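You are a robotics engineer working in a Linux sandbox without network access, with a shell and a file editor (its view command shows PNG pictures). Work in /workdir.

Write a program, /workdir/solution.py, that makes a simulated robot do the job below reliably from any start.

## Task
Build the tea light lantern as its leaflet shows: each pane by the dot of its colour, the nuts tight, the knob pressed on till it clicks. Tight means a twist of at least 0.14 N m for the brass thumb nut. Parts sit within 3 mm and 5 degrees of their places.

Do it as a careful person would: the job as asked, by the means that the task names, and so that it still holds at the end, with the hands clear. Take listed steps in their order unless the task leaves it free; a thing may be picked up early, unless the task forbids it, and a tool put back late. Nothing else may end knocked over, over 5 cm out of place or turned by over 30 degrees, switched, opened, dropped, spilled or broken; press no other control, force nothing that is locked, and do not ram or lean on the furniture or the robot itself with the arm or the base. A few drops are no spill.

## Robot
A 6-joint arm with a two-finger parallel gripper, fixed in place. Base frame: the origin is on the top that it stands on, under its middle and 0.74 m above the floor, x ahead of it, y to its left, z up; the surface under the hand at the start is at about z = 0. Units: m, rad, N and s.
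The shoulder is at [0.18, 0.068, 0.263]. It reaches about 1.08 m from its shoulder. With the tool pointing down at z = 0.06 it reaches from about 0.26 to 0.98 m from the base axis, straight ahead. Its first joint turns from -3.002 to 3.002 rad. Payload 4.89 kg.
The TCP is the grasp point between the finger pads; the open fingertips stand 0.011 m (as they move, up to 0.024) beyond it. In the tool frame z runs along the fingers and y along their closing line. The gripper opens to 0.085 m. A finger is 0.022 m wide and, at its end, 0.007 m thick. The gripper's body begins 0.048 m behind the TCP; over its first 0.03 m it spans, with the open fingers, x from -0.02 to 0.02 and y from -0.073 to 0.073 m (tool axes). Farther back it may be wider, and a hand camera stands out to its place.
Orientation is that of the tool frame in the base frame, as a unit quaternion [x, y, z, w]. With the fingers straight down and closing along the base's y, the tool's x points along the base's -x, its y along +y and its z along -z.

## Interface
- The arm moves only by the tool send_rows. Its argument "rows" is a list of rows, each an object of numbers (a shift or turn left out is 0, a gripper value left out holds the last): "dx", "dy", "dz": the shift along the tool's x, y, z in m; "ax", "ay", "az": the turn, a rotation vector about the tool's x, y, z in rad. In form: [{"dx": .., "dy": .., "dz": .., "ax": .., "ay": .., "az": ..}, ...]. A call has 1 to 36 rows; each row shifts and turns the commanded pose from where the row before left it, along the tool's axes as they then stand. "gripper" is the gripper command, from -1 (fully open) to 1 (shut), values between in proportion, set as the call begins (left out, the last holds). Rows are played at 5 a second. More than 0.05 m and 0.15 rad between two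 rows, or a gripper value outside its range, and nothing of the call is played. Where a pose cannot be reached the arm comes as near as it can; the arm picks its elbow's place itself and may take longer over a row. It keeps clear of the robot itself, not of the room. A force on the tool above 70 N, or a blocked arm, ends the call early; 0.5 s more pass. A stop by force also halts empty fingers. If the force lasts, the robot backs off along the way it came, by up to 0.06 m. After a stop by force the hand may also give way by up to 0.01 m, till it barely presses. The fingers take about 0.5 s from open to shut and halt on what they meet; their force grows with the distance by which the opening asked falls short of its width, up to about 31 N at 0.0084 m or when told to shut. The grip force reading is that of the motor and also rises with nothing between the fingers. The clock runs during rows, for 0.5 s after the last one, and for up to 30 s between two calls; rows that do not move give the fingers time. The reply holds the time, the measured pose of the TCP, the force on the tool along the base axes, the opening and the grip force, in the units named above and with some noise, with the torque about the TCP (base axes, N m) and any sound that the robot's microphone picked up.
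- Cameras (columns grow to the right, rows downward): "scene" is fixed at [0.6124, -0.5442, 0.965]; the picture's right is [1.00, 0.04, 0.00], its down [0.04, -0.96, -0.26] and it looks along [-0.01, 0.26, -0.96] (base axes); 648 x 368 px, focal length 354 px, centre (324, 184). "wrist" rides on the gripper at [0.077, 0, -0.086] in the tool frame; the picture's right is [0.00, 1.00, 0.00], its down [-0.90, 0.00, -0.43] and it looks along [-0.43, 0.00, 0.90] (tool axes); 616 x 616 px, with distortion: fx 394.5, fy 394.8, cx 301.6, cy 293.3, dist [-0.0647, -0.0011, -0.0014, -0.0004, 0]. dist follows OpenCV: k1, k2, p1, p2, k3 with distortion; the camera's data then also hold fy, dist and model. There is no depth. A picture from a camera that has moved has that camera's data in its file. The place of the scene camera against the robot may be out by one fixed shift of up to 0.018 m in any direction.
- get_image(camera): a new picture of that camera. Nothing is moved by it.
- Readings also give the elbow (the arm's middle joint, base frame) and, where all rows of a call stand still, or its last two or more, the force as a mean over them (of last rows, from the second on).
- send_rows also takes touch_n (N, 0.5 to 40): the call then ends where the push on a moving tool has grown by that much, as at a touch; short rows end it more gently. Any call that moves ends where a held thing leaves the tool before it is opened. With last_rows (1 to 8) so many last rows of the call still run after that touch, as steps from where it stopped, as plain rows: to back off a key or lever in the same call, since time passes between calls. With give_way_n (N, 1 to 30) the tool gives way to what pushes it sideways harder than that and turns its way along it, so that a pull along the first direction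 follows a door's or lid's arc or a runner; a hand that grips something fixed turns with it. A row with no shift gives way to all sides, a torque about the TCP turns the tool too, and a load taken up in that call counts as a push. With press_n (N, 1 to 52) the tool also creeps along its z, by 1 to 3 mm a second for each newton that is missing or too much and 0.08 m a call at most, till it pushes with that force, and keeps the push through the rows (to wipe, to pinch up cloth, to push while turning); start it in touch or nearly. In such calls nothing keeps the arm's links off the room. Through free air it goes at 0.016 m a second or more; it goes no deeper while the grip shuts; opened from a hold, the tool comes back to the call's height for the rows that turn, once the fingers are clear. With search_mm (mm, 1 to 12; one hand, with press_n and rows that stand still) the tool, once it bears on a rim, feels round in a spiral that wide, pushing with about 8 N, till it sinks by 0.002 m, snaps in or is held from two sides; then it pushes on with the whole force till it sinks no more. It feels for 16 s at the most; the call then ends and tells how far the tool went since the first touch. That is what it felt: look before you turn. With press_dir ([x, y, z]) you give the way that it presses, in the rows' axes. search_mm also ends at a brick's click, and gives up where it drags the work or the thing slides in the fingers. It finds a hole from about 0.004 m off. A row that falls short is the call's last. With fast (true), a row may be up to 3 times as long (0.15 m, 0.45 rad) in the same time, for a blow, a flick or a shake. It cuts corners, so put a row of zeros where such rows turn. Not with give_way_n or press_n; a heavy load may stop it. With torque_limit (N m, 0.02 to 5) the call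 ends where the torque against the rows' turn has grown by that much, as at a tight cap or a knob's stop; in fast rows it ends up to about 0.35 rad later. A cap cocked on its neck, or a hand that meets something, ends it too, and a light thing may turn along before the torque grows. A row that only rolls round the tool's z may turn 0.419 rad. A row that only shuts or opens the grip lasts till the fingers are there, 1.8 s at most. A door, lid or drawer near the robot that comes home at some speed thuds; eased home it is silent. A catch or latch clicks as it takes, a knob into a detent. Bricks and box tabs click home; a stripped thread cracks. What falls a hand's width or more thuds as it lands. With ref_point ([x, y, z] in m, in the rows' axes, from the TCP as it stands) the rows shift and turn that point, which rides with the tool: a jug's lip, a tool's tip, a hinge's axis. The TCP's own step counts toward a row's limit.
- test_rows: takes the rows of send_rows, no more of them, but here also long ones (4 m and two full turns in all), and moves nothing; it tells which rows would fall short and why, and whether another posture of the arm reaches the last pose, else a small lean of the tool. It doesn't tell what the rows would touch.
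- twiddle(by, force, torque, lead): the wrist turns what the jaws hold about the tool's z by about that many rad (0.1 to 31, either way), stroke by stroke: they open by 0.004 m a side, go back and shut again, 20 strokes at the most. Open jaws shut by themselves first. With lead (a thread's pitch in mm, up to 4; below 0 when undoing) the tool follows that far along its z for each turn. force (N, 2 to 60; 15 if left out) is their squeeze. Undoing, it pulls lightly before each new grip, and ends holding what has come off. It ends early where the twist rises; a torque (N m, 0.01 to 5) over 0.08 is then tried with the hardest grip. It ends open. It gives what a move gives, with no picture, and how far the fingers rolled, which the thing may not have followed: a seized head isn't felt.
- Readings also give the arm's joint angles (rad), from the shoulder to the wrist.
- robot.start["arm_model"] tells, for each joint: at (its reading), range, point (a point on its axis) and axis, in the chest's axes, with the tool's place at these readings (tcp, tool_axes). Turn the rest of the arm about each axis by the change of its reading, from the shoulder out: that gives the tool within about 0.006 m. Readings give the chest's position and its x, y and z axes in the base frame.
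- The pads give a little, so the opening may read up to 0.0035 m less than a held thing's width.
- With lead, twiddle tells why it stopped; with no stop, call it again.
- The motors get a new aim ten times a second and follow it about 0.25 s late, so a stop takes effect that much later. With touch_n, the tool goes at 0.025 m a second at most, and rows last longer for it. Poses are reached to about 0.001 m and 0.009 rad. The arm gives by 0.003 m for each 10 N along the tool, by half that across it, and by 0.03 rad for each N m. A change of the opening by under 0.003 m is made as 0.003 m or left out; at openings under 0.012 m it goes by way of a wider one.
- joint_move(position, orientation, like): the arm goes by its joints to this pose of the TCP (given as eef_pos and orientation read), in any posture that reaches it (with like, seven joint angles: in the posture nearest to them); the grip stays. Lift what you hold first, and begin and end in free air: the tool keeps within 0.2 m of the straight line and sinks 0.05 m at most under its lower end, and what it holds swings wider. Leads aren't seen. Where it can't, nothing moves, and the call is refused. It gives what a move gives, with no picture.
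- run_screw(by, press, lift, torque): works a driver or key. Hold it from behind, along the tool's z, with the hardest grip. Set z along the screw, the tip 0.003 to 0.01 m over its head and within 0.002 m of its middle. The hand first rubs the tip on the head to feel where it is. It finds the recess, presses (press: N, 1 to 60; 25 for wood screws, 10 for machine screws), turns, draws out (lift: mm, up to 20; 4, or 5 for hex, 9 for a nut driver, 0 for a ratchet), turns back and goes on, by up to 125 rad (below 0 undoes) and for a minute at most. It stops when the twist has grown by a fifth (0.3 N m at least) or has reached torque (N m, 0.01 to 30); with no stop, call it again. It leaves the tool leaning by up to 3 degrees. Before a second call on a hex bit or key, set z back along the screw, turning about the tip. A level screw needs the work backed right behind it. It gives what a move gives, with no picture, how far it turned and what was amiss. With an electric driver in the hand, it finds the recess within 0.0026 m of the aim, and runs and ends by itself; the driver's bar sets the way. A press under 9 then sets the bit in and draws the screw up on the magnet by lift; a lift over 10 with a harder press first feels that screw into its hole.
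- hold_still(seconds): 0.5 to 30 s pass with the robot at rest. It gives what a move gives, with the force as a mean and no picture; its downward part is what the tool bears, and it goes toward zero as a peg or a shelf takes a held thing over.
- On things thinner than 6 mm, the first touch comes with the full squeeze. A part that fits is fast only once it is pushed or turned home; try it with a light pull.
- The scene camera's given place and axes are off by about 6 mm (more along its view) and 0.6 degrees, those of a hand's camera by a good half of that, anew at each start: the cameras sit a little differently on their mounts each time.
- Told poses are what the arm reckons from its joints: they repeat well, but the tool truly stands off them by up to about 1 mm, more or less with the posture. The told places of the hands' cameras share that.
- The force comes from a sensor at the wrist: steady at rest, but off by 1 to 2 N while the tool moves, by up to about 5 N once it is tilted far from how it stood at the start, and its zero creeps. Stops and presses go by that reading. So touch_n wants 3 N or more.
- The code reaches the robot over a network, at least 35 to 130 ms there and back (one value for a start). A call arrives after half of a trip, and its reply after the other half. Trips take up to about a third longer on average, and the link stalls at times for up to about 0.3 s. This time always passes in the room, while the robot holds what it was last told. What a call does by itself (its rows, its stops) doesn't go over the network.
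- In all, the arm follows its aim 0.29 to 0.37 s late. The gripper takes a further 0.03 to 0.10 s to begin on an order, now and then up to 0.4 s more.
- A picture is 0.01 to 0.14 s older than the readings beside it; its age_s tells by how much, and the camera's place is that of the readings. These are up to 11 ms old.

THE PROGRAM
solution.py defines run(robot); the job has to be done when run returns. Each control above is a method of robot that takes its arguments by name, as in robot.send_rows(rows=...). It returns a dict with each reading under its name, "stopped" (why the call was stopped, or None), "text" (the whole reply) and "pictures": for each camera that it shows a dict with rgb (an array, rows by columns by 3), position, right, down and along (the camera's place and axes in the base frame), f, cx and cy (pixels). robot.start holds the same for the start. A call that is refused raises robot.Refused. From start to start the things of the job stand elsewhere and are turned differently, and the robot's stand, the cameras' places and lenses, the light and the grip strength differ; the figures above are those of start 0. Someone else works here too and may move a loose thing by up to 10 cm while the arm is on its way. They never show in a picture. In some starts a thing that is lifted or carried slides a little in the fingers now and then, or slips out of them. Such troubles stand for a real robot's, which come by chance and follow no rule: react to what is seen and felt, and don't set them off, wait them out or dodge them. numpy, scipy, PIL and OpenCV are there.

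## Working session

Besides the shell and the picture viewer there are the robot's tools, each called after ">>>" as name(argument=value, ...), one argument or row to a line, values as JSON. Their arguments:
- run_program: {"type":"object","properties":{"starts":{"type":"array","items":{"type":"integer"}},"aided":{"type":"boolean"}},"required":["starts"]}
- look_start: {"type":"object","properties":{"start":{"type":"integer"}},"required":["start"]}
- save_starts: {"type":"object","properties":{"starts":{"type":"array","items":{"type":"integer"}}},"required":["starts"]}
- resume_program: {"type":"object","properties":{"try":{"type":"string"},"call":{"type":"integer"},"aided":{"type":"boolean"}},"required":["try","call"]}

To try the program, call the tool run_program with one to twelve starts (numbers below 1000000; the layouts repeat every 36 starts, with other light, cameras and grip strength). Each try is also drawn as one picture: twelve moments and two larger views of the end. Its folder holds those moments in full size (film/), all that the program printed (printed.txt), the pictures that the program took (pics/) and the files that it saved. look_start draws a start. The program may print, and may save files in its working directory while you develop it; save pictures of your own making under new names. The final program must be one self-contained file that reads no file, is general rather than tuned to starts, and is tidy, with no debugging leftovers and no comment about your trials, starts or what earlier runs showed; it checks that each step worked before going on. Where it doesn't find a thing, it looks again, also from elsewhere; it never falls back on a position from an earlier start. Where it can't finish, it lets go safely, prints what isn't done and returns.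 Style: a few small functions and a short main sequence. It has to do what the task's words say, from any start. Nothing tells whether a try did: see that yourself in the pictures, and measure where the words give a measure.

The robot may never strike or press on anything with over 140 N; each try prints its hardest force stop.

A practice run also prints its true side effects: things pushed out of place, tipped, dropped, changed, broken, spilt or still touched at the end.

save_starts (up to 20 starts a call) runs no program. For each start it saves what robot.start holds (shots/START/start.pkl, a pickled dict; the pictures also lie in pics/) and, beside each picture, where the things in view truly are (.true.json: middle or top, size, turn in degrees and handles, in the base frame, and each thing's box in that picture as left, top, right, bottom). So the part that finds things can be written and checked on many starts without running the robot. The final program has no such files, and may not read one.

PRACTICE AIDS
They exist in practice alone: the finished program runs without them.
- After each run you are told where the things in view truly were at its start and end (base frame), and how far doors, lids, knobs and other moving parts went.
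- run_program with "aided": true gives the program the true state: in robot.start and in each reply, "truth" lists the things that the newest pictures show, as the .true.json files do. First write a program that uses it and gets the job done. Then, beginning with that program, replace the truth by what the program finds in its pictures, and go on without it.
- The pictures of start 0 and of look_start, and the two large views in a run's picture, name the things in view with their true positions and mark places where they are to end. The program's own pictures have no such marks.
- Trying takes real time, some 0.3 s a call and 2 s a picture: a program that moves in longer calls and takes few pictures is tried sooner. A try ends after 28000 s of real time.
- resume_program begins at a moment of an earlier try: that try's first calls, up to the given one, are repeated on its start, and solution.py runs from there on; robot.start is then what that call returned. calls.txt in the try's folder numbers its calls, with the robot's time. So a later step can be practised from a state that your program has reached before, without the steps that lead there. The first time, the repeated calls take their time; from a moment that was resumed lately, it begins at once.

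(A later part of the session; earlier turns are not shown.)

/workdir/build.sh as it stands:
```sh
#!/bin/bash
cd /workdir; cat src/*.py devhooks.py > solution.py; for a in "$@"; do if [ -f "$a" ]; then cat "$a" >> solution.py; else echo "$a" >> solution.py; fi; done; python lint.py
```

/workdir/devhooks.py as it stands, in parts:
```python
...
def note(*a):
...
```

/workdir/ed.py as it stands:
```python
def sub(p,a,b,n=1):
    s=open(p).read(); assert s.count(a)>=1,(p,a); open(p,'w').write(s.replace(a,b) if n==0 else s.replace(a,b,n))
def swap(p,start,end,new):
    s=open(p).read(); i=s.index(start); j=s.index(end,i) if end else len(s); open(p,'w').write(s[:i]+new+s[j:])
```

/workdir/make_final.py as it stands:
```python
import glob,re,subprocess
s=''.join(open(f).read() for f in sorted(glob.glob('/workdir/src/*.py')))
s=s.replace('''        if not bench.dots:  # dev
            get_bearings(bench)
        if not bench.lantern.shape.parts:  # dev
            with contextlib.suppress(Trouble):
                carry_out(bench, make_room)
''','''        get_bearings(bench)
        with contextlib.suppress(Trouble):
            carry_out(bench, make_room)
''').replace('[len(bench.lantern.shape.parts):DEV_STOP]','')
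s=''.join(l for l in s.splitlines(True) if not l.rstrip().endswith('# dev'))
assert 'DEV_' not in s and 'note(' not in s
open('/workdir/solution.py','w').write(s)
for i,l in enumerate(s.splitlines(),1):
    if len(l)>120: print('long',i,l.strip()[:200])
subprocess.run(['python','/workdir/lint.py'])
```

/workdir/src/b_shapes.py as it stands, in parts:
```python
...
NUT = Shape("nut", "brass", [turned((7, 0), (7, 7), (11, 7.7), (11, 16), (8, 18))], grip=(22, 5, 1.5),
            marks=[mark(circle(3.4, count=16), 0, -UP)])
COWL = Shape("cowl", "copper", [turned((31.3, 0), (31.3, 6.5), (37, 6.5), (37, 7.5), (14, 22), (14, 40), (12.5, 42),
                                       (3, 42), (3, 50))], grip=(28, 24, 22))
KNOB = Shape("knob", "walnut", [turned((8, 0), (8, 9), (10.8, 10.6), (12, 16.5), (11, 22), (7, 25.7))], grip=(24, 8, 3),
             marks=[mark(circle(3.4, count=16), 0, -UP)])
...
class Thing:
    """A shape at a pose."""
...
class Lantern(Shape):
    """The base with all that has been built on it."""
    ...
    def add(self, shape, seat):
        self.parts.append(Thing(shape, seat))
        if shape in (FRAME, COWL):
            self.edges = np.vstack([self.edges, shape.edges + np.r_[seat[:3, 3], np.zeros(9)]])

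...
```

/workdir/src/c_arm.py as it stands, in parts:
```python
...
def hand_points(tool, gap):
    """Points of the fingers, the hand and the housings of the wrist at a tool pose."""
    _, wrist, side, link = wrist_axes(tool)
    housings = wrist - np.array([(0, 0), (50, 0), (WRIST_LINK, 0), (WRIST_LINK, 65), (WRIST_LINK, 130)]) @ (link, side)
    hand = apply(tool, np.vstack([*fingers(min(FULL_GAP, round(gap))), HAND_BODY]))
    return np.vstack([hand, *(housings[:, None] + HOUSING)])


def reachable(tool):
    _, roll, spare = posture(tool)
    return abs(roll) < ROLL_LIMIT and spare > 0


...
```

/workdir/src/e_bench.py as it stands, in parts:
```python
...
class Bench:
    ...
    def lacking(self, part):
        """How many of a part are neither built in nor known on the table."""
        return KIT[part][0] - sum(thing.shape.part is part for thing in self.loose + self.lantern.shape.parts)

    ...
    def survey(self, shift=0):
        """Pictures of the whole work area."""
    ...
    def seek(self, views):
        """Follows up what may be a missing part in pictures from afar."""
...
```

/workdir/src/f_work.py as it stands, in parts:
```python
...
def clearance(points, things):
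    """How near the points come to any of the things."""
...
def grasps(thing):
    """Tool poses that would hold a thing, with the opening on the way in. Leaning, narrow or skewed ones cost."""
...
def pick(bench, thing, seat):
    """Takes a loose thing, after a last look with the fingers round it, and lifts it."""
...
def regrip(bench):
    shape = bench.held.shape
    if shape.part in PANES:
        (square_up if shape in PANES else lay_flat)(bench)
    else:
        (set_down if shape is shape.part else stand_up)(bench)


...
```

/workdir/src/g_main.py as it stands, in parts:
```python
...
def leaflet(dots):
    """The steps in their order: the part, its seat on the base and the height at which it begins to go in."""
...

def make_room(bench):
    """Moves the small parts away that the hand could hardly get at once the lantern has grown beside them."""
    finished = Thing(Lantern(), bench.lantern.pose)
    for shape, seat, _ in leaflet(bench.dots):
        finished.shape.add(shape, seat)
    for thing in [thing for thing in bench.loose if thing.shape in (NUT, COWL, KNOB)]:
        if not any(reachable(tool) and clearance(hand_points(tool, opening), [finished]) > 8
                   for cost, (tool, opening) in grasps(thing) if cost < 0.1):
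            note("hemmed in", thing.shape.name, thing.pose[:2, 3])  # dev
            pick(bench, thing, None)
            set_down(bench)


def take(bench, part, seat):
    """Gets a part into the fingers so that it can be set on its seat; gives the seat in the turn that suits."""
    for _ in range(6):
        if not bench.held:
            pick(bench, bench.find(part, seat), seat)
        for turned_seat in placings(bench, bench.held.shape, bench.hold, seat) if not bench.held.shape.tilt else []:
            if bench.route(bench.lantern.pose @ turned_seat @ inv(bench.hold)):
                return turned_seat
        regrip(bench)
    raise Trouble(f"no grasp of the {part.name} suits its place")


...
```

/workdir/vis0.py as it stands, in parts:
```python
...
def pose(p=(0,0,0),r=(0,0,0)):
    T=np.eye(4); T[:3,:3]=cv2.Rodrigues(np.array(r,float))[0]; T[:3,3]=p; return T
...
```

View /workdir/v/a.png

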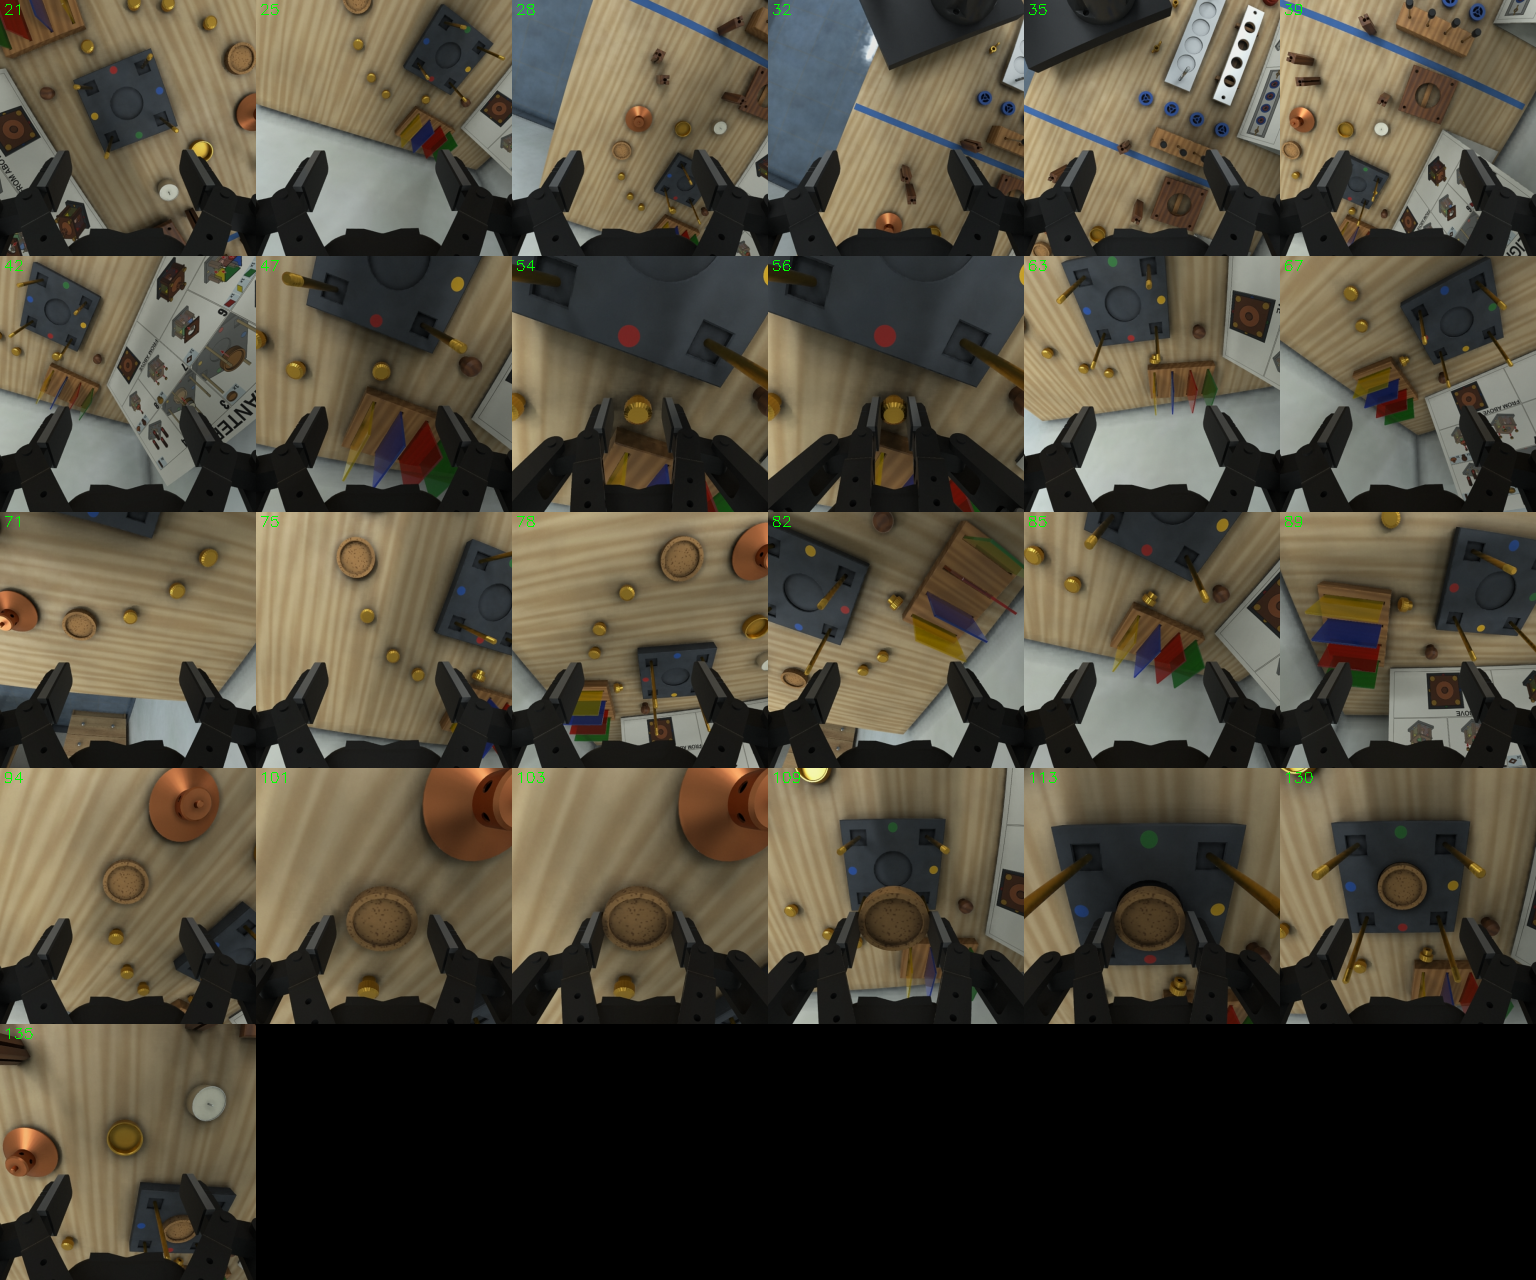

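```bash
cd /workdir && python - <<'E'
from ed import *
swap('src/g_main.py','def make_room(bench):','def take(', '''def make_room(bench):
    """Moves the small parts away that the hand could hardly get at once the lantern has grown beside them."""
    finished, small = Thing(Lantern(), bench.lantern.pose), (NUT, COWL, KNOB)
    for shape, seat, _ in leaflet(bench.dots):
        finished.shape.add(shape, seat)
    if any(bench.lacking(part) for part in small):
        bench.seek(bench.survey(80))
    for thing in [thing for thing in bench.loose if thing.shape.part in small]:
        if not any(reachable(tool) and clearance(hand_points(tool, opening), [finished]) > 8
                   for cost, (tool, opening) in grasps(thing) if cost < 0.1):
            note("hemmed in", thing.shape.name, thing.pose[:2, 3])  # dev
            pick(bench, thing, None)
            regrip(bench)


''')
E
./build.sh "DEV_STOP=1"
```

```text
unused []
```

>>> run_program(
  starts=[123],
)

```text
start 123: the program ran to its end; ended at 135 s after 98 calls; force stops 0; side effects: none; picture: runs/052_start123/film.png
truly, at the start (base frame, m): slate lantern base middle [0.771, -0.32, 0.056], turned 39.0 degrees; cork coaster middle [0.596, -0.46, 0.007], turned -16.0 degrees; tea light holder middle [0.602, -0.273, 0.007], turned -83.0 degrees; white tea light middle [0.637, -0.176, 0.014], turned 35.0 degrees; grooved post middle [0.398, -0.276, 0.039], turned 44.0 degrees; grooved post middle [0.397, -0.095, 0.039], turned -91.0 degrees; grooved post middle [0.564, -0.131, 0.039], turned 130.0 degrees; grooved post middle [0.45, -0.284, 0.039], turned 157.0 degrees; red pane middle [0.987, -0.41, 0.042], turned -54.0 degrees; yellow pane middle [0.919, -0.459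, 0.042], turned -54.0 degrees; green pane middle [1.019, -0.387, 0.042], turned -54.0 degrees; blue pane middle [0.951, -0.436, 0.042], turned -54.0 degrees; top frame middle [0.602, -0.026, 0.017], turned -42.0 degrees; copper vent cowl middle [0.528, -0.378, 0.025], turned -156.0 degrees; brass thumb nut middle [0.674, -0.496, 0.009], turned -143.0 degrees; brass thumb nut middle [0.754, -0.501, 0.009], turned 103.0 degrees
truly, at the end (base frame, m): slate lantern base middle [0.771, -0.32, 0.056], turned 39.0 degrees; cork coaster middle [0.771, -0.32, 0.024], turned -53.0 degrees; tea light holder middle [0.602, -0.273, 0.007], turned -83.0 degrees; white tea light middle [0.637, -0.176, 0.014], turned 35.0 degrees; grooved post middle [0.398, -0.276, 0.039], turned 44.0 degrees; grooved post middle [0.397, -0.095, 0.039], turned -91.0 degrees; grooved post middle [0.564, -0.131, 0.039], turned 130.0 degrees; grooved post middle [0.45, -0.284, 0.039], turned 157.0 degrees; red pane middle [0.987, -0.41, 0.042], turned -54.0 degrees; yellow pane middle [0.919, -0.459, 0.042], turned -54.0 degrees; green pane middle [1.019, -0.387, 0.042], turned -54.0 degrees; blue pane middle [0.951, -0.436, 0.042], turned -54.0 degrees; top frame middle [0.602, -0.026, 0.017], turned -42.0 degrees; copper vent cowl middle [0.528, -0.378, 0.025], turned -156.0 degrees; brass thumb nut middle [0.674, -0.496, 0.009], turned -143.0 degrees; brass thumb nut middle [0.754, -0.501, 0.009], turned 103.0 degrees
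The lantern is built.
```

```bash
cd /workdir && grep -v "candidates" runs/052_start123/log.txt | cut -c1-200 | sed -n 12,45p; sed -n 40,60p runs/051_start123/calls.txt
```

```text
  42 accept blue pane 0 [952.7 -434.7 6.00] 125.43 0.66
  42 accept holder 0 [603.2 -273.7 0.00] 0.00 0.73
  42 accept coaster 0 [596.4 -460.8 0.00] 0.00 0.68
  42 accept tea light 0 [637.8 -176.6 0.00] 0.00 0.61
  42 accept nut 0 [674.8 -497.1 0.00] 0.00 0.67
  42 accept nut 0 [809.7 -486.1 0.00] 0.00 0.66
  42 accept nut 0 [754.7 -502.1 0.00] 0.00 0.63
  42 accept nut 0 [865.2 -394.5 0.00] 0.00 0.57
  42 accept knob 0 [913.7 -296.1 0.00] 0.00 0.53
  42 hemmed in nut [865.2 -394.5]
  42 grasp nut 0 [865.2 -394.5 29.0] posture [-0.61 -0.08 25.4] lean 0.00 way 3 opening 40 hold x 0.00
  54   see nut [-0.41 0.35 0.00] [0.00 0.00 0.00] 0.52 1.00
  61   see nut [0.34 -0.19 0.00] [0.00 0.00 0.00] 0.44 1.00
  63   closed 22 17.00 21.60 18.40
  63   hold moved [-0.10 -0.85 0.00] [-0.07 0.04 0.00] 0.35
  64 touch down nut 0 [713.3 -155.0 0.00] lean 0.08
  72   lower 30.00 True foot [57.7 165.2 30.5] [0.40 0.00 -0.70]
  73   miss [0.22 0.57 -0.10] 0
  76   lower 6.00 True foot [57.9 165.1 6.25] [0.40 0.20 -0.30]
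  78     stop [712.4 -155.3 29.6] gap 21.30 stopped in row 10: the force on the tool changed by as much as was asked; the commanded pose now lies on the r 
  78   lower -12.00 False foot [58.0 165.1 -0.25] [0.10 0.00 0.40]
  82 CHECKPOINT 0 real 59.59 cpu 11.97 MB 272
  82 grasp coaster 0 [596.4 -460.8 26.4] posture [-0.90 -0.64 217.6] lean 0.00 way 3 opening 74 hold x -0.00
  87   see coaster [-0.05 0.76 0.00] [0.00 0.00 0.00] 0.61 0.95
  98   see coaster [-0.61 0.47 0.00] [0.00 0.00 0.00] 0.36 0.83
 100   closed 56 51.00 56.10 19.80
 100   hold moved [0.08 -0.45 0.00] [-0.24 0.06 -0.00] 0.35
 102   seat [0.00 0.00 17.0] -75.23
 105   hold [0.02 -0.01 -0.07] [-0.10 0.18 0.02] 0.70 gap 56.10
 105   lantern [0.24 0.18 0.00] -0.06 0.59
 112   hold [0.01 0.00 -0.08] [-0.04 0.04 0.00] 0.83 gap 56.10
 112   lantern [-0.05 0.08 0.00] 0.09 0.60
 114   miss [-0.17 -0.03 0.44] 0
 116   lower 18.00 True foot [0.31 -0.21 18.4] [0.40 0.40 0.20]
40 56.8 s get_image
41 58.4 s send_rows
42 59.4 s send_rows
43 62.5 s send_rows
44 64.5 s send_rows
45 64.6 s get_image
46 66.0 s send_rows
47 66.1 s get_image
48 67.7 s send_rows
49 68.8 s send_rows
50 70.2 s send_rows
51 70.2 s test_rows
52 72.6 s send_rows
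53 72.7 s get_image
54 72.8 s test_rows
55 75.8 s send_rows
56 75.9 s get_image
57 81.6 s test_rows
58 86.3 s send_rows
59 86.4 s get_image
60 86.5 s test_rows
```

```bash
cd /workdir && cat > x_fresh.py <<'E'
def dev_begin(b):
    _bench[0]=b
    b.robot.start['pictures']['scene']=b.robot.get_image(camera='scene')['pictures']['scene']
E
./build.sh x_fresh.py "DEV_STOP=0"
```

```text
unused []
```

>>> resume_program(
  try="051_start123",
  call=53,
)

```text
start 123: the program ran to its end; ended at 225 s after 91 calls; force stops 0; side effects: none; picture: runs/053_start123/film.png
truly, at the start (base frame, m): slate lantern base middle [0.771, -0.32, 0.056], turned 39.0 degrees; cork coaster middle [0.596, -0.46, 0.007], turned -16.0 degrees; tea light holder middle [0.602, -0.273, 0.007], turned -83.0 degrees; white tea light middle [0.637, -0.176, 0.014], turned 35.0 degrees; grooved post middle [0.398, -0.276, 0.039], turned 44.0 degrees; grooved post middle [0.397, -0.095, 0.039], turned -91.0 degrees; grooved post middle [0.564, -0.131, 0.039], turned 130.0 degrees; grooved post middle [0.45, -0.284, 0.039], turned 157.0 degrees; red pane middle [0.987, -0.41, 0.042], turned -54.0 degrees; yellow pane middle [0.919, -0.459, 0.042], turned -54.0 degrees; green pane middle [1.019, -0.387, 0.042], turned -54.0 degrees; blue pane middle [0.951, -0.436, 0.042], turned -54.0 degrees; top frame middle [0.602, -0.026, 0.017], turned -42.0 degrees; copper vent cowl middle [0.528, -0.378, 0.025], turned -156.0 degrees; brass thumb nut middle [0.674, -0.496, 0.009], turned -143.0 degrees; brass thumb nut middle [0.754, -0.501, 0.009], turned 103.0 degrees
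truly, at the end (base frame, m): slate lantern base middle [0.771, -0.32, 0.056], turned 39.0 degrees; cork coaster middle [0.596, -0.46, 0.007], turned -16.0 degrees; tea light holder middle [0.602, -0.273, 0.007], turned -83.0 degrees; white tea light middle [0.637, -0.176, 0.014], turned 35.0 degrees; grooved post middle [0.398, -0.276, 0.039], turned 44.0 degrees; grooved post middle [0.397, -0.095, 0.039], turned -91.0 degrees; grooved post middle [0.45, -0.284, 0.039], turned 157.0 degrees; red pane middle [0.987, -0.41, 0.042], turned -54.0 degrees; yellow pane middle [0.919, -0.459, 0.042], turned -54.0 degrees; green pane middle [1.019, -0.387, 0.042], turned -54.0 degrees; blue pane middle [0.951, -0.436, 0.042], turned -54.0 degrees; top frame middle [0.602, -0.026, 0.017], turned -42.0 degrees; copper vent cowl middle [0.528, -0.378, 0.025], turned -156.0 degrees; brass thumb nut middle [0.674, -0.496, 0.009], turned -143.0 degrees; brass thumb nut middle [0.754, -0.501, 0.009], turned 103.0 degrees; brass thumb nut middle [0.809, -0.485, 0.009], turned -145.0 degrees
The lantern is built.
```

```bash
cd /workdir && grep -v "candidates" runs/053_start123/log.txt | cut -c1-200 | sed -n 16,60p
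```

```text
 117 accept nut 0 [672.5 -498.4 0.00] 0.00 0.61
 117 accept nut 0 [808.3 -485.2 0.00] 0.00 0.59
 117 accept nut 0 [753.3 -504.0 0.00] 0.00 0.56
 117 accept knob 0 [913.5 -296.9 0.00] 0.00 0.49
 143 accept nut 70 [880.2 -398.2 0.00] -66.29 0.57
 143 hemmed in nut [880.2 -398.2]
 143 grasp nut 70 [877.2 -391.4 30.1] posture [-0.55 0.59 67.9] lean 18.00 way 3 opening 40 hold x 2.25
 160   see nut [-1.25 0.33 0.00] [0.00 0.00 1.46] 0.47 1.00
 168   see nut [0.58 -0.15 0.00] [0.00 0.00 -0.74] 0.52 1.00
 170   closed 22 17.00 21.30 20.30
 170   hold moved [-0.08 -0.83 0.03] [-0.04 -0.00 0.91] 0.40
 172 touch down nut 70 [398.2 -421.7 0.00] lean 18.06
 183     stop [392.2 -416.4 80.2] gap 15.60 stopped in row 9: the held thing left the tool; the commanded pose is now the measured one 
 183 SLIP nut at [-481.7 -24.2 50.4] 17.00 15.60 0.10
 183 TROUBLE the nut slipped out of the fingers
 183 topped in row 9: the held thing left the tool; the commanded pose is now the measured one
 191   see cowl [1.82 -0.37 0.00] [0.00 0.00 0.00] 0.67 1.00
 191   see post [-1.29 -0.07 0.00] [0.00 0.00 -5.68] 0.62 0.97
 191   see post [1.02 -1.30 0.00] [0.00 0.00 -5.62] 0.62 0.95
 219 accept nut 70 [397.9 -422.4 0.00] -46.91 0.52
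 219 CHECKPOINT 0 real 158.04 cpu 43.28 MB 297
```

```bash
cd /workdir && python make_final.py && cp solution.py old/solution_v53.py
```

```text
unused []
```

>>> run_program(
  starts=[129,130,131,132,133,134,135,136,137,138,139,140],
)

```text
start 129: the program ran to its end; ended at 1744 s after 853 calls; force stops 0; side effects: none; picture: runs/054_start129/film.png
truly, at the start (base frame, m): slate lantern base middle [0.589, -0.195, 0.056], turned 51.0 degrees; cork coaster middle [0.243, -0.07, 0.007], turned 62.0 degrees; tea light holder middle [0.371, -0.059, 0.007], turned 149.0 degrees; white tea light middle [0.58, -0.03, 0.014], turned -35.0 degrees; grooved post middle [0.393, -0.295, 0.039], turned -52.0 degrees; grooved post middle [0.473, -0.302, 0.039], turned 56.0 degrees; grooved post middle [0.448, -0.045, 0.039], turned -60.0 degrees; grooved post middle [0.405, 0.099, 0.039], turned -41.0 degrees; red pane middle [0.849, -0.336, 0.042], turned -35.0 degrees; yellow pane middle [0.801, -0.404, 0.042], turned -35.0 degrees; green pane middle [0.872, -0.303, 0.042], turned -35.0 degrees; blue pane middle [0.824, -0.371, 0.042], turned -35.0 degrees; top frame middle [0.508, 0.051, 0.017], turned -45.0 degrees; copper vent cowl middle [0.668, -0.072, 0.025], turned -57.0 degrees; brass thumb nut middle [0.672, -0.393, 0.009], turned -37.0 degrees; brass thumb nut middle [0.584, -0.356, 0.009], turned 23.0 degrees
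truly, at the end (base frame, m): slate lantern base middle [0.587, -0.194, 0.056], turned 51.0 degrees; grooved post middle [0.519, -0.201, 0.056], turned 141.0 degrees; grooved post middle [0.594, -0.261, 0.056], turned -129.0 degrees; blue pane middle [0.558, -0.231, 0.057], turned -39.0 degrees; top frame middle [0.587, -0.194, 0.1], turned -39.0 degrees; copper vent cowl middle [0.587, -0.194, 0.123], turned -95.0 degrees; brass thumb nut middle [0.654, -0.186, 0.114], turned -47.0 degrees; brass thumb nut middle [0.594, -0.261, 0.114], turned 13.0 degrees; brass thumb nut middle [0.519, -0.201, 0.114], turned 45.0 degrees; brass thumb nut middle [0.579, -0.126, 0.114], turned -102.0 degrees; wooden knob middle [0.587, -0.194, 0.153], turned -171.0 degrees; lantern leaflet middle [0.803, 0.021, 0.133], turned -46.0 degrees; frame rest middle [0.508, 0.051, 0.006], turned -45.0 degrees; pane rack middle [0.837, -0.353, 0.01], turned -35.0 degrees
The lantern is built.

start 130: the program ran to its end; ended at 1591 s after 762 calls; force stops 0; side effects: none; picture: runs/054_start130/film.png
truly, at the start (base frame, m): slate lantern base middle [0.634, -0.297, 0.056], turned 43.0 degrees; cork coaster middle [0.461, -0.31, 0.007], turned 65.0 degrees; tea light holder middle [0.275, -0.075, 0.007], turned 139.0 degrees; white tea light middle [0.571, -0.14, 0.014], turned 64.0 degrees; grooved post middle [0.374, -0.207, 0.039], turned 28.0 degrees; grooved post middle [0.55, -0.23, 0.039], turned 4.0 degrees; grooved post middle [0.456, -0.077, 0.039], turned 75.0 degrees; grooved post middle [0.423, -0.23, 0.039], turned 178.0 degrees; red pane middle [0.84, -0.424, 0.042], turned -43.0 degrees; yellow pane middle [0.783, -0.486, 0.042],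 turned -43.0 degrees; green pane middle [0.867, -0.395, 0.042], turned -43.0 degrees; blue pane middle [0.811, -0.457, 0.042], turned -43.0 degrees; top frame middle [0.553, 0.009, 0.017], turned -53.0 degrees; copper vent cowl middle [0.736, -0.186, 0.025], turned 129.0 degrees; brass thumb nut middle [0.499, -0.443, 0.009], turned 3.0 degrees; brass thumb nut middle [0.67, -0.417, 0.009], turned -43.0 degrees
truly, at the end (base frame, m): slate lantern base middle [0.632, -0.295, 0.056], turned 43.0 degrees; grooved post middle [0.629, -0.363, 0.056], turned -140.0 degrees; grooved post middle [0.564, -0.292, 0.056], turned 133.0 degrees; blue pane middle [0.596, -0.326, 0.057], turned -47.0 degrees; top frame middle [0.632, -0.295, 0.1], turned -48.0 degrees; copper vent cowl middle [0.632, -0.295, 0.123], turned 97.0 degrees; brass thumb nut middle [0.564, -0.292, 0.114], turned 7.0 degrees; brass thumb nut middle [0.629, -0.363, 0.114], turned 104.0 degrees; brass thumb nut middle [0.635, -0.227, 0.114], turned -83.0 degrees; brass thumb nut middle [0.7, -0.298, 0.114], turned -132.0 degrees; wooden knob middle [0.632, -0.295, 0.153], turned -16.0 degrees; pane rack middle [0.826, -0.44, 0.01], turned -43.0 degrees; lantern leaflet middle [0.869, -0.044, 0.133], turned -44.0 degrees
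The lantern is built.

start 131: the program ran to its end; ended at 1506 s after 727 calls; force stops 0; side effects: none; picture: runs/054_start131/film.png
truly, at the start (base frame, m): slate lantern base middle [0.636, -0.268, 0.056], turned 54.0 degrees; cork coaster middle [0.482, -0.389, 0.007], turned -176.0 degrees; tea light holder middle [0.49, -0.213, 0.007], turned 86.0 degrees; white tea light middle [0.672, -0.075, 0.014], turned -142.0 degrees; grooved post middle [0.378, -0.087, 0.039], turned 135.0 degrees; grooved post middle [0.324, -0.046, 0.039], turned -98.0 degrees; grooved post middle [0.461, -0.299, 0.039], turned 125.0 degrees; grooved post middle [0.479, -0.137, 0.039], turned -15.0 degrees; red pane middle [0.812, -0.452, 0.042], turned -38.0 degrees; yellow pane middle [0.761, -0.518, 0.042], turned -38.0 degrees; green pane middle [0.837, -0.421, 0.042], turned -38.0 degrees; blue pane middle [0.785, -0.486, 0.042], turned -38.0 degrees; top frame middle [0.529, 0.022, 0.017], turned -50.0 degrees; copper vent cowl middle [0.712, -0.142, 0.025], turned 45.0 degrees; brass thumb nut middle [0.644, -0.489, 0.009], turned 155.0 degrees; brass thumb nut middle [0.718, -0.422, 0.009], turned 59.0 degrees
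truly, at the end (base frame, m): slate lantern base middle [0.634, -0.267, 0.056], turned 54.0 degrees; top frame middle [0.634, -0.268, 0.1], turned -36.0 degrees; copper vent cowl middle [0.633, -0.269, 0.123], turned 9.0 degrees; brass thumb nut middle [0.701, -0.257, 0.114], turned 146.0 degrees; brass thumb nut middle [0.645, -0.334, 0.114], turned -152.0 degrees; brass thumb nut middle [0.567, -0.278, 0.114], turned -38.0 degrees; brass thumb nut middle [0.623, -0.2, 0.114], turned -124.0 degrees; wooden knob middle [0.633, -0.269, 0.153], turned 159.0 degrees; lantern leaflet middle [0.842, -0.029, 0.133], turned -43.0 degrees; pane rack middle [0.799, -0.47, 0.01], turned -38.0 degrees
The lantern is built.

start 132: the program ran to its end; ended at 1424 s after 666 calls; force stops 0; side effects: none; picture: runs/054_start132/film.png
truly, at the start (base frame, m): slate lantern base middle [0.604, -0.404, 0.056], turned -49.0 degrees; cork coaster middle [0.521, -0.195, 0.007], turned -33.0 degrees; tea light holder middle [0.699, -0.54, 0.007], turned 98.0 degrees; white tea light middle [0.657, -0.188, 0.014], turned -32.0 degrees; grooved post middle [0.386, -0.113, 0.039], turned 146.0 degrees; grooved post middle [0.649, -0.292, 0.039], turned 177.0 degrees; grooved post middle [0.757, -0.294, 0.039], turned -83.0 degrees; grooved post middle [0.445, -0.135, 0.039], turned 128.0 degrees; red pane middle [0.89, -0.523, 0.042], turned -39.0 degrees; yellow pane middle [0.838, -0.588, 0.042], turned -39.0 degrees; green pane middle [0.916, -0.492, 0.042], turned -39.0 degrees; blue pane middle [0.863, -0.556, 0.042], turned -39.0 degrees; top frame middle [0.62, -0.068, 0.017], turned -43.0 degrees; copper vent cowl middle [0.765, -0.198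, 0.025], turned -40.0 degrees; brass thumb nut middle [0.751, -0.435, 0.009], turned 2.0 degrees; brass thumb nut middle [0.89, -0.324, 0.009], turned -118.0 degrees
truly, at the end (base frame, m): slate lantern base middle [0.602, -0.402, 0.056], turned -49.0 degrees; grooved post middle [0.607, -0.334, 0.056], turned 40.0 degrees; grooved post middle [0.534, -0.397, 0.056], turned 130.0 degrees; grooved post middle [0.597, -0.47, 0.056], turned -137.0 degrees; top frame middle [0.603, -0.402, 0.1], turned -49.0 degrees; copper vent cowl middle [0.602, -0.403, 0.123], turned -120.0 degrees; brass thumb nut middle [0.607, -0.334, 0.114], turned 17.0 degrees; brass thumb nut middle [0.67, -0.407, 0.114], turned 157.0 degrees; brass thumb nut middle [0.535, -0.397, 0.114], turned -139.0 degrees; brass thumb nut middle [0.597, -0.47, 0.114], turned 3.0 degrees; wooden knob middle [0.602, -0.403, 0.153], turned -4.0 degrees; pane rack middle [0.876, -0.541, 0.01], turned -40.0 degrees; frame rest middle [0.621, -0.068, 0.006], turned -43.0 degrees
The lantern is built.

start 133: the program ran to its end; ended at 1515 s after 685 calls; force stops 0; side effects: none; picture: runs/054_start133/film.png
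truly, at the start (base frame, m): slate lantern base middle [0.625, -0.243, 0.056], turned -48.0 degrees; cork coaster middle [0.494, -0.341, 0.007], turned -138.0 degrees; tea light holder middle [0.36, -0.35, 0.007], turned -52.0 degrees; white tea light middle [0.705, -0.158, 0.014], turned -114.0 degrees; grooved post middle [0.422, -0.13, 0.039], turned 157.0 degrees; grooved post middle [0.7, -0.075, 0.039], turned -25.0 degrees; grooved post middle [0.465, 0.072, 0.039], turned 97.0 degrees; grooved post middle [0.495, -0.128, 0.039], turned -47.0 degrees; red pane middle [0.802, -0.463, 0.042], turned -49.0 degrees; yellow pane middle [0.738, -0.517, 0.042], turned -49.0 degrees; green pane middle [0.832, -0.437, 0.042], turned -49.0 degrees; blue pane middle [0.769, -0.491, 0.042], turned -49.0 degrees; top frame middle [0.562, 0.001, 0.017], turned -36.0 degrees; copper vent cowl middle [0.934, -0.345, 0.025], turned 52.0 degrees; brass thumb nut middle [0.557, -0.457, 0.009], turned 121.0 degrees; brass thumb nut middle [0.59, -0.382, 0.009], turned 148.0 degrees
truly, at the end (base frame, m): slate lantern base middle [0.623, -0.24, 0.056], turned -47.0 degrees; grooved post middle [0.62, -0.308, 0.056], turned -136.0 degrees; grooved post middle [0.626, -0.172, 0.056], turned 44.0 degrees; grooved post middle [0.555, -0.237, 0.056], turned 130.0 degrees; red pane middle [0.587, -0.273, 0.057], turned -47.0 degrees; blue pane middle [0.59, -0.205, 0.057], turned 43.0 degrees; top frame middle [0.623, -0.24, 0.1], turned -48.0 degrees; copper vent cowl middle [0.622, -0.24, 0.123], turned 64.0 degrees; brass thumb nut middle [0.555, -0.237, 0.114], turned 117.0 degrees; brass thumb nut middle [0.62, -0.308, 0.114], turned 143.0 degrees; brass thumb nut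 middle [0.625, -0.172, 0.114], turned -140.0 degrees; brass thumb nut middle [0.691, -0.243, 0.114], turned -22.0 degrees; wooden knob middle [0.622, -0.24, 0.153], turned -143.0 degrees; frame rest middle [0.562, 0.001, 0.006], turned -36.0 degrees; lantern leaflet middle [0.869, -0.033, 0.133], turned -44.0 degrees; pane rack middle [0.785, -0.477, 0.01], turned -49.0 degrees
The lantern is built.

start 134: the program ran to its end; ended at 1483 s after 687 calls; force stops 0; side effects: none; picture: runs/054_start134/film.png
truly, at the start (base frame, m): slate lantern base middle [0.643, -0.326, 0.056], turned -48.0 degrees; cork coaster middle [0.468, -0.342, 0.007], turned 133.0 degrees; tea light holder middle [0.3, -0.334, 0.007], turned 21.0 degrees; white tea light middle [0.65, -0.163, 0.014], turned -61.0 degrees; grooved post middle [0.57, -0.149, 0.039], turned -134.0 degrees; grooved post middle [0.554, -0.442, 0.039], turned -7.0 degrees; grooved post middle [0.511, -0.189, 0.039], turned 63.0 degrees; grooved post middle [0.717, -0.237, 0.039], turned 161.0 degrees; red pane middle [0.808, -0.545, 0.042], turned -52.0 degrees; yellow pane middle [0.741, -0.596, 0.042], turned -52.0 degrees; green pane middle [0.839, -0.52, 0.042], turned -52.0 degrees; blue pane middle [0.773, -0.572, 0.042], turned -52.0 degrees; top frame middle [0.519, -0.041, 0.017], turned -43.0 degrees; copper vent cowl middle [0.396, -0.095, 0.025], turned 151.0 degrees; brass thumb nut middle [0.495, -0.445, 0.009], turned -57.0 degrees; brass thumb nut middle [0.719, -0.442, 0.009], turned 89.0 degrees
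truly, at the end (base frame, m): slate lantern base middle [0.644, -0.32, 0.056], turned -50.0 degrees; grooved post middle [0.576, -0.314, 0.056], turned 130.0 degrees; grooved post middle [0.638, -0.388, 0.056], turned -140.0 degrees; grooved post middle [0.65, -0.252, 0.056], turned 41.0 degrees; red pane middle [0.607, -0.35, 0.057], turned -50.0 degrees; blue pane middle [0.614, -0.283, 0.057], turned 40.0 degrees; top frame middle [0.644, -0.32, 0.1], turned -50.0 degrees; copper vent cowl middle [0.644, -0.32, 0.123], turned 146.0 degrees; brass thumb nut middle [0.576, -0.314, 0.114], turned -84.0 degrees; brass thumb nut middle [0.649, -0.252, 0.114], turned -39.0 degrees; brass thumb nut middle [0.711, -0.326, 0.114], turned -118.0 degrees; brass thumb nut middle [0.638, -0.388, 0.114], turned 72.0 degrees; wooden knob middle [0.644, -0.32, 0.153], turned -124.0 degrees; lantern leaflet middle [0.855, -0.1, 0.133], turned -45.0 degrees; pane rack middle [0.791, -0.558, 0.01], turned -53.0 degrees; frame rest middle [0.519, -0.041, 0.006], turned -43.0 degrees
The lantern is built.

start 135: the program ran to its end; ended at 1611 s after 767 calls; force stops 0; side effects: none; picture: runs/054_start135/film.png
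truly, at the start (base frame, m): slate lantern base middle [0.621, -0.415, 0.056], turned 35.0 degrees; cork coaster middle [0.521, -0.207, 0.007], turned 8.0 degrees; tea light holder middle [0.679, -0.282, 0.007], turned 77.0 degrees; white tea light middle [0.759, -0.188, 0.014], turned -16.0 degrees; grooved post middle [0.63, -0.154, 0.039], turned 90.0 degrees; grooved post middle [0.513, -0.344, 0.039], turned 108.0 degrees; grooved post middle [0.483, -0.085, 0.039], turned 165.0 degrees; grooved post middle [0.399, -0.22, 0.039], turned 165.0 degrees; red pane middle [0.905, -0.499, 0.042], turned -45.0 degrees; yellow pane middle [0.846, -0.559, 0.042], turned -45.0 degrees; green pane middle [0.933, -0.471, 0.042], turned -45.0 degrees; blue pane middle [0.874, -0.53, 0.042], turned -45.0 degrees; top frame middle [0.603, -0.007, 0.017], turned -49.0 degrees; copper vent cowl middle [0.812, -0.36, 0.025], turned 140.0 degrees; brass thumb nut middle [0.752, -0.465, 0.009], turned 52.0 degrees; brass thumb nut middle [0.91, -0.352, 0.009], turned 96.0 degrees
truly, at the end (base frame, m): slate lantern base middle [0.619, -0.413, 0.056], turned 35.0 degrees; top frame middle [0.618, -0.412, 0.1], turned -55.0 degrees; copper vent cowl middle [0.619, -0.413, 0.123], turned 85.0 degrees; brass thumb nut middle [0.63, -0.346, 0.114], turned 122.0 degrees; brass thumb nut middle [0.552, -0.401, 0.114], turned 67.0 degrees; brass thumb nut middle [0.607, -0.479, 0.114], turned -152.0 degrees; brass thumb nut middle [0.686, -0.424, 0.114], turned -153.0 degrees; wooden knob middle [0.619, -0.413, 0.153], turned -63.0 degrees; pane rack middle [0.886, -0.519, 0.01], turned -46.0 degrees
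The lantern is built.

start 136: the program ran to its end; ended at 1823 s after 875 calls; force stops 0; side effects: none; picture: runs/054_start136/film.png
truly, at the start (base frame, m): slate lantern base middle [0.64, -0.331, 0.056], turned -49.0 degrees; cork coaster middle [0.409, -0.379, 0.007], turned 167.0 degrees; tea light holder middle [0.541, -0.441, 0.007], turned 106.0 degrees; white tea light middle [0.589, -0.171, 0.014], turned 70.0 degrees; grooved post middle [0.462, -0.2, 0.039], turned -166.0 degrees; grooved post middle [0.51, -0.224, 0.039], turned 86.0 degrees; grooved post middle [0.352, -0.271, 0.039], turned 104.0 degrees; grooved post middle [0.769, -0.253, 0.039], turned -109.0 degrees; red pane middle [0.826, -0.515, 0.042], turned -41.0 degrees; yellow pane middle [0.771, -0.578, 0.042], turned -41.0 degrees; green pane middle [0.852, -0.484, 0.042], turned -41.0 degrees; blue pane middle [0.797, -0.548, 0.042], turned -41.0 degrees; top frame middle [0.497, -0.056, 0.017], turned -12.0 degrees; copper vent cowl middle [0.699, -0.196, 0.025], turned 130.0 degrees; brass thumb nut middle [0.662, -0.533, 0.009], turned 29.0 degrees; brass thumb nut middle [0.676, -0.458, 0.009], turned 12.0 degrees
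truly, at the end (base frame, m): slate lantern base middle [0.637, -0.328, 0.056], turned -49.0 degrees; grooved post middle [0.632, -0.395, 0.056], turned -139.0 degrees; grooved post middle [0.57, -0.324, 0.056], turned 131.0 degrees; grooved post middle [0.641, -0.26, 0.056], turned 44.0 degrees; red pane middle [0.602, -0.359, 0.057], turned -49.0 degrees; blue pane middle [0.606, -0.292, 0.057], turned 41.0 degrees; top frame middle [0.638, -0.328, 0.1], turned -49.0 degrees; copper vent cowl middle [0.637, -0.328, 0.123], turned 81.0 degrees; brass thumb nut middle [0.633, -0.396, 0.114], turned 7.0 degrees; brass thumb nut middle [0.705, -0.332, 0.114], turned 49.0 degrees; brass thumb nut middle [0.569, -0.323, 0.114], turned 5.0 degrees; brass thumb nut middle [0.641, -0.26, 0.114], turned -41.0 degrees; wooden knob middle [0.637, -0.328, 0.153], turned -60.0 degrees; lantern leaflet middle [0.879, -0.123, 0.133], turned -45.0 degrees; pane rack middle [0.812, -0.531, 0.01], turned -41.0 degrees; frame rest middle [0.497, -0.055, 0.006], turned -12.0 degrees
The lantern is built.

start 137: the program ran to its end; ended at 1684 s after 812 calls; force stops 0; side effects: none; picture: runs/054_start137/film.png
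truly, at the start (base frame, m): slate lantern base middle [0.626, -0.345, 0.056], turned -43.0 degrees; cork coaster middle [0.392, -0.255, 0.007], turned 129.0 degrees; tea light holder middle [0.509, -0.267, 0.007], turned -157.0 degrees; white tea light middle [0.579, -0.134, 0.014], turned -100.0 degrees; grooved post middle [0.339, -0.142, 0.039], turned 3.0 degrees; grooved post middle [0.566, -0.498, 0.039], turned 168.0 degrees; grooved post middle [0.703, -0.16, 0.039], turned -179.0 degrees; grooved post middle [0.471, -0.214, 0.039], turned 106.0 degrees; red pane middle [0.835, -0.516, 0.042], turned -44.0 degrees; yellow pane middle [0.777, -0.577, 0.042], turned -44.0 degrees; green pane middle [0.862, -0.487, 0.042], turned -44.0 degrees; blue pane middle [0.805, -0.548, 0.042], turned -44.0 degrees; top frame middle [0.446, -0.107, 0.017], turned -47.0 degrees; copper vent cowl middle [0.754, -0.243, 0.025], turned -105.0 degrees; brass thumb nut middle [0.696, -0.496, 0.009], turned -48.0 degrees; brass thumb nut middle [0.861, -0.352, 0.009], turned -147.0 degrees
truly, at the end (base frame, m): slate lantern base middle [0.626, -0.344, 0.056], turned -43.0 degrees; grooved post middle [0.559, -0.347, 0.056], turned 136.0 degrees; grooved post middle [0.624, -0.276, 0.056], turned 48.0 degrees; grooved post middle [0.63, -0.412, 0.056], turned -133.0 degrees; top frame middle [0.627, -0.344, 0.1], turned -42.0 degrees; copper vent cowl middle [0.627, -0.345, 0.123], turned -133.0 degrees; brass thumb nut middle [0.629, -0.412, 0.114], turned -123.0 degrees; brass thumb nut middle [0.694, -0.341, 0.114], turned -164.0 degrees; brass thumb nut middle [0.558, -0.347, 0.114], turned 5.0 degrees; brass thumb nut middle [0.624, -0.276, 0.114], turned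 -10.0 degrees; wooden knob middle [0.627, -0.345, 0.153], turned -119.0 degrees; pane rack middle [0.82, -0.532, 0.01], turned -43.0 degrees; lantern leaflet middle [0.855, -0.1, 0.133], turned -45.0 degrees; frame rest middle [0.446, -0.106, 0.006], turned -47.0 degrees
The lantern is built.

start 138: the program ran to its end; ended at 1801 s after 877 calls; force stops 0; side effects: none; picture: runs/054_start138/film.png
truly, at the start (base frame, m): slate lantern base middle [0.689, -0.311, 0.056], turned -51.0 degrees; cork coaster middle [0.349, -0.142, 0.007], turned 24.0 degrees; tea light holder middle [0.605, -0.467, 0.007], turned -79.0 degrees; white tea light middle [0.671, -0.165, 0.014], turned -40.0 degrees; grooved post middle [0.514, -0.2, 0.039], turned 11.0 degrees; grooved post middle [0.564, 0.048, 0.039], turned 169.0 degrees; grooved post middle [0.739, -0.13, 0.039], turned -170.0 degrees; grooved post middle [0.465, -0.309, 0.039], turned 140.0 degrees; red pane middle [0.861, -0.468, 0.042], turned -43.0 degrees; yellow pane middle [0.803, -0.53, 0.042], turned -43.0 degrees; green pane middle [0.888, -0.439, 0.042], turned -43.0 degrees; blue pane middle [0.831, -0.5, 0.042], turned -43.0 degrees; top frame middle [0.589, -0.087, 0.017], turned -59.0 degrees; copper vent cowl middle [0.804, -0.205, 0.025], turned 129.0 degrees; brass thumb nut middle [0.754, -0.58, 0.009], turned 165.0 degrees; brass thumb nut middle [0.778, -0.391, 0.009], turned -19.0 degrees
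truly, at the end (base frame, m): slate lantern base middle [0.688, -0.309, 0.056], turned -51.0 degrees; grooved post middle [0.696, -0.241, 0.056], turned 40.0 degrees; grooved post middle [0.681, -0.376, 0.056], turned -141.0 degrees; grooved post middle [0.621, -0.301, 0.056], turned 127.0 degrees; red pane middle [0.652, -0.339, 0.057], turned -51.0 degrees; blue pane middle [0.659, -0.271, 0.057], turned 39.0 degrees; top frame middle [0.689, -0.308, 0.1], turned -51.0 degrees; copper vent cowl middle [0.689, -0.309, 0.123], turned 93.0 degrees; brass thumb nut middle [0.756, -0.316, 0.114], turned 154.0 degrees; brass thumb nut middle [0.621, -0.301, 0.114], turned 129.0 degrees; brass thumb nut middle [0.695, -0.241, 0.114], turned -128.0 degrees; brass thumb nut middle [0.681, -0.376, 0.114], turned 73.0 degrees; wooden knob middle [0.689, -0.309, 0.153], turned 3.0 degrees; pane rack middle [0.846, -0.484, 0.01], turned -43.0 degrees; lantern leaflet middle [0.925, -0.1, 0.133], turned -45.0 degrees; frame rest middle [0.589, -0.087, 0.006], turned -59.0 degrees
The lantern is built.

start 139: the program ran to its end; ended at 1549 s after 753 calls; force stops 0; side effects: none; picture: runs/054_start139/film.png
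truly, at the start (base frame, m): slate lantern base middle [0.582, -0.321, 0.056], turned 170.0 degrees; cork coaster middle [0.349, -0.162, 0.007], turned -110.0 degrees; tea light holder middle [0.502, -0.169, 0.007], turned -107.0 degrees; white tea light middle [0.618, -0.138, 0.014], turned 59.0 degrees; grooved post middle [0.36, -0.249, 0.039], turned 145.0 degrees; grooved post middle [0.423, -0.394, 0.039], turned 111.0 degrees; grooved post middle [0.554, -0.073, 0.039], turned 96.0 degrees; grooved post middle [0.458, -0.123, 0.039], turned 163.0 degrees; red pane middle [0.771, -0.499, 0.042], turned -35.0 degrees; yellow pane middle [0.723, -0.567, 0.042], turned -35.0 degrees; green pane middle [0.795, -0.466, 0.042], turned -35.0 degrees; blue pane middle [0.746, -0.535, 0.042], turned -35.0 degrees; top frame middle [0.505, 0.031, 0.017], turned -67.0 degrees; copper vent cowl middle [0.685, -0.191, 0.025], turned -44.0 degrees; brass thumb nut middle [0.61, -0.484, 0.009], turned 62.0 degrees; brass thumb nut middle [0.776, -0.366, 0.009], turned 60.0 degrees
truly, at the end (base frame, m): slate lantern base middle [0.58, -0.32, 0.056], turned 169.0 degrees; cork coaster middle [0.579, -0.32, 0.023], turned 2.0 degrees; tea light holder middle [0.579, -0.319, 0.032], turned -103.0 degrees; grooved post middle [0.542, -0.264, 0.056], turned 79.0 degrees; grooved post middle [0.523, -0.358, 0.056], turned 169.0 degrees; yellow pane middle [0.533, -0.31, 0.057], turned -101.0 degrees; top frame middle [0.58, -0.32, 0.1], turned -11.0 degrees; copper vent cowl middle [0.58, -0.32, 0.123], turned -100.0 degrees; brass thumb nut middle [0.617, -0.376, 0.114], turned 31.0 degrees; brass thumb nut middle [0.523, -0.357, 0.114], turned 5.0 degrees; brass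 thumb nut middle [0.542, -0.263, 0.114], turned -119.0 degrees; brass thumb nut middle [0.636, -0.282, 0.114], turned 29.0 degrees; wooden knob middle [0.58, -0.32, 0.153], turned 96.0 degrees; pane rack middle [0.759, -0.517, 0.01], turned -35.0 degrees; lantern leaflet middle [0.829, -0.02, 0.133], turned -45.0 degrees
The lantern is built.

start 140: the program ran to its end; ended at 1660 s after 769 calls; force stops 0; side effects: none; picture: runs/054_start140/film.png
truly, at the start (base frame, m): slate lantern base middle [0.596, -0.317, 0.056], turned -51.0 degrees; cork coaster middle [0.464, -0.448, 0.007], turned -91.0 degrees; tea light holder middle [0.427, -0.106, 0.007], turned -126.0 degrees; white tea light middle [0.506, -0.213, 0.014], turned 88.0 degrees; grooved post middle [0.45, -0.295, 0.039], turned 79.0 degrees; grooved post middle [0.292, -0.028, 0.039], turned -172.0 degrees; grooved post middle [0.306, -0.309, 0.039], turned -2.0 degrees; grooved post middle [0.38, -0.153, 0.039], turned 171.0 degrees; red pane middle [0.814, -0.472, 0.042], turned -42.0 degrees; yellow pane middle [0.759, -0.534, 0.042], turned -42.0 degrees; green pane middle [0.841, -0.442, 0.042], turned -42.0 degrees; blue pane middle [0.785, -0.504, 0.042], turned -42.0 degrees; top frame middle [0.508, -0.02, 0.017], turned -45.0 degrees; copper vent cowl middle [0.71, -0.214, 0.025], turned -70.0 degrees; brass thumb nut middle [0.615, -0.523, 0.009], turned -76.0 degrees; brass thumb nut middle [0.564, -0.464, 0.009], turned 19.0 degrees
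truly, at the end (base frame, m): slate lantern base middle [0.594, -0.315, 0.056], turned -51.0 degrees; grooved post middle [0.601, -0.247, 0.056], turned 42.0 degrees; grooved post middle [0.588, -0.382, 0.056], turned -140.0 degrees; grooved post middle [0.527, -0.308, 0.056], turned 127.0 degrees; red pane middle [0.558, -0.345, 0.057], turned -50.0 degrees; blue pane middle [0.565, -0.278, 0.057], turned 40.0 degrees; top frame middle [0.594, -0.315, 0.1], turned -50.0 degrees; copper vent cowl middle [0.594, -0.315, 0.123], turned -91.0 degrees; brass thumb nut middle [0.527, -0.308, 0.114], turned -105.0 degrees; brass thumb nut middle [0.588, -0.382, 0.114], turned 8.0 degrees; brass thumb nut middle [0.601, -0.247, 0.114], turned 17.0 degrees; brass thumb nut middle [0.662, -0.321, 0.114], turned 66.0 degrees; wooden knob middle [0.594, -0.315, 0.153], turned -135.0 degrees; pane rack middle [0.8, -0.488, 0.01], turned -42.0 degrees; lantern leaflet middle [0.785, -0.038, 0.133], turned -43.0 degrees; frame rest middle [0.508, -0.02, 0.006], turned -45.0 degrees
The lantern is built.
```

```bash
cd /workdir && cat > chk.py <<'E'
import sys,glob,cv2,numpy as np
ims=[];ends=[]
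for d in sorted(glob.glob('runs/%s_start*'%sys.argv[1])):
    calls=[l.split()[-1] for l in open(d+'/calls.txt')]
    fs=sorted(glob.glob(d+'/pics/*_wrist.png'),key=lambda f:int(f.split('/')[-1].split('_')[0]))
    if 'twiddle' not in calls: continue
    n=calls[:calls.index('twiddle')].count('get_image')
    for f,out in ((fs[n-11],ims),(fs[-1],ends)):
        im=cv2.resize(cv2.imread(f),(380,380),interpolation=cv2.INTER_AREA); im=(255*(im/255.)**.7).astype(np.uint8); cv2.putText(im,d[-3:],(3,18),0,.7,(0,255,0),2); out.append(im)
for L,o in ((ims,'v/a.png'),(ends,'v/b.png')):
    while len(L)%4: L.append(L[0]*0)
    cv2.imwrite(o,np.vstack([np.hstack(L[i:i+4]) for i in range(0,len(L),4)]))
E
python chk.py 054
```

```text
(no output)
```

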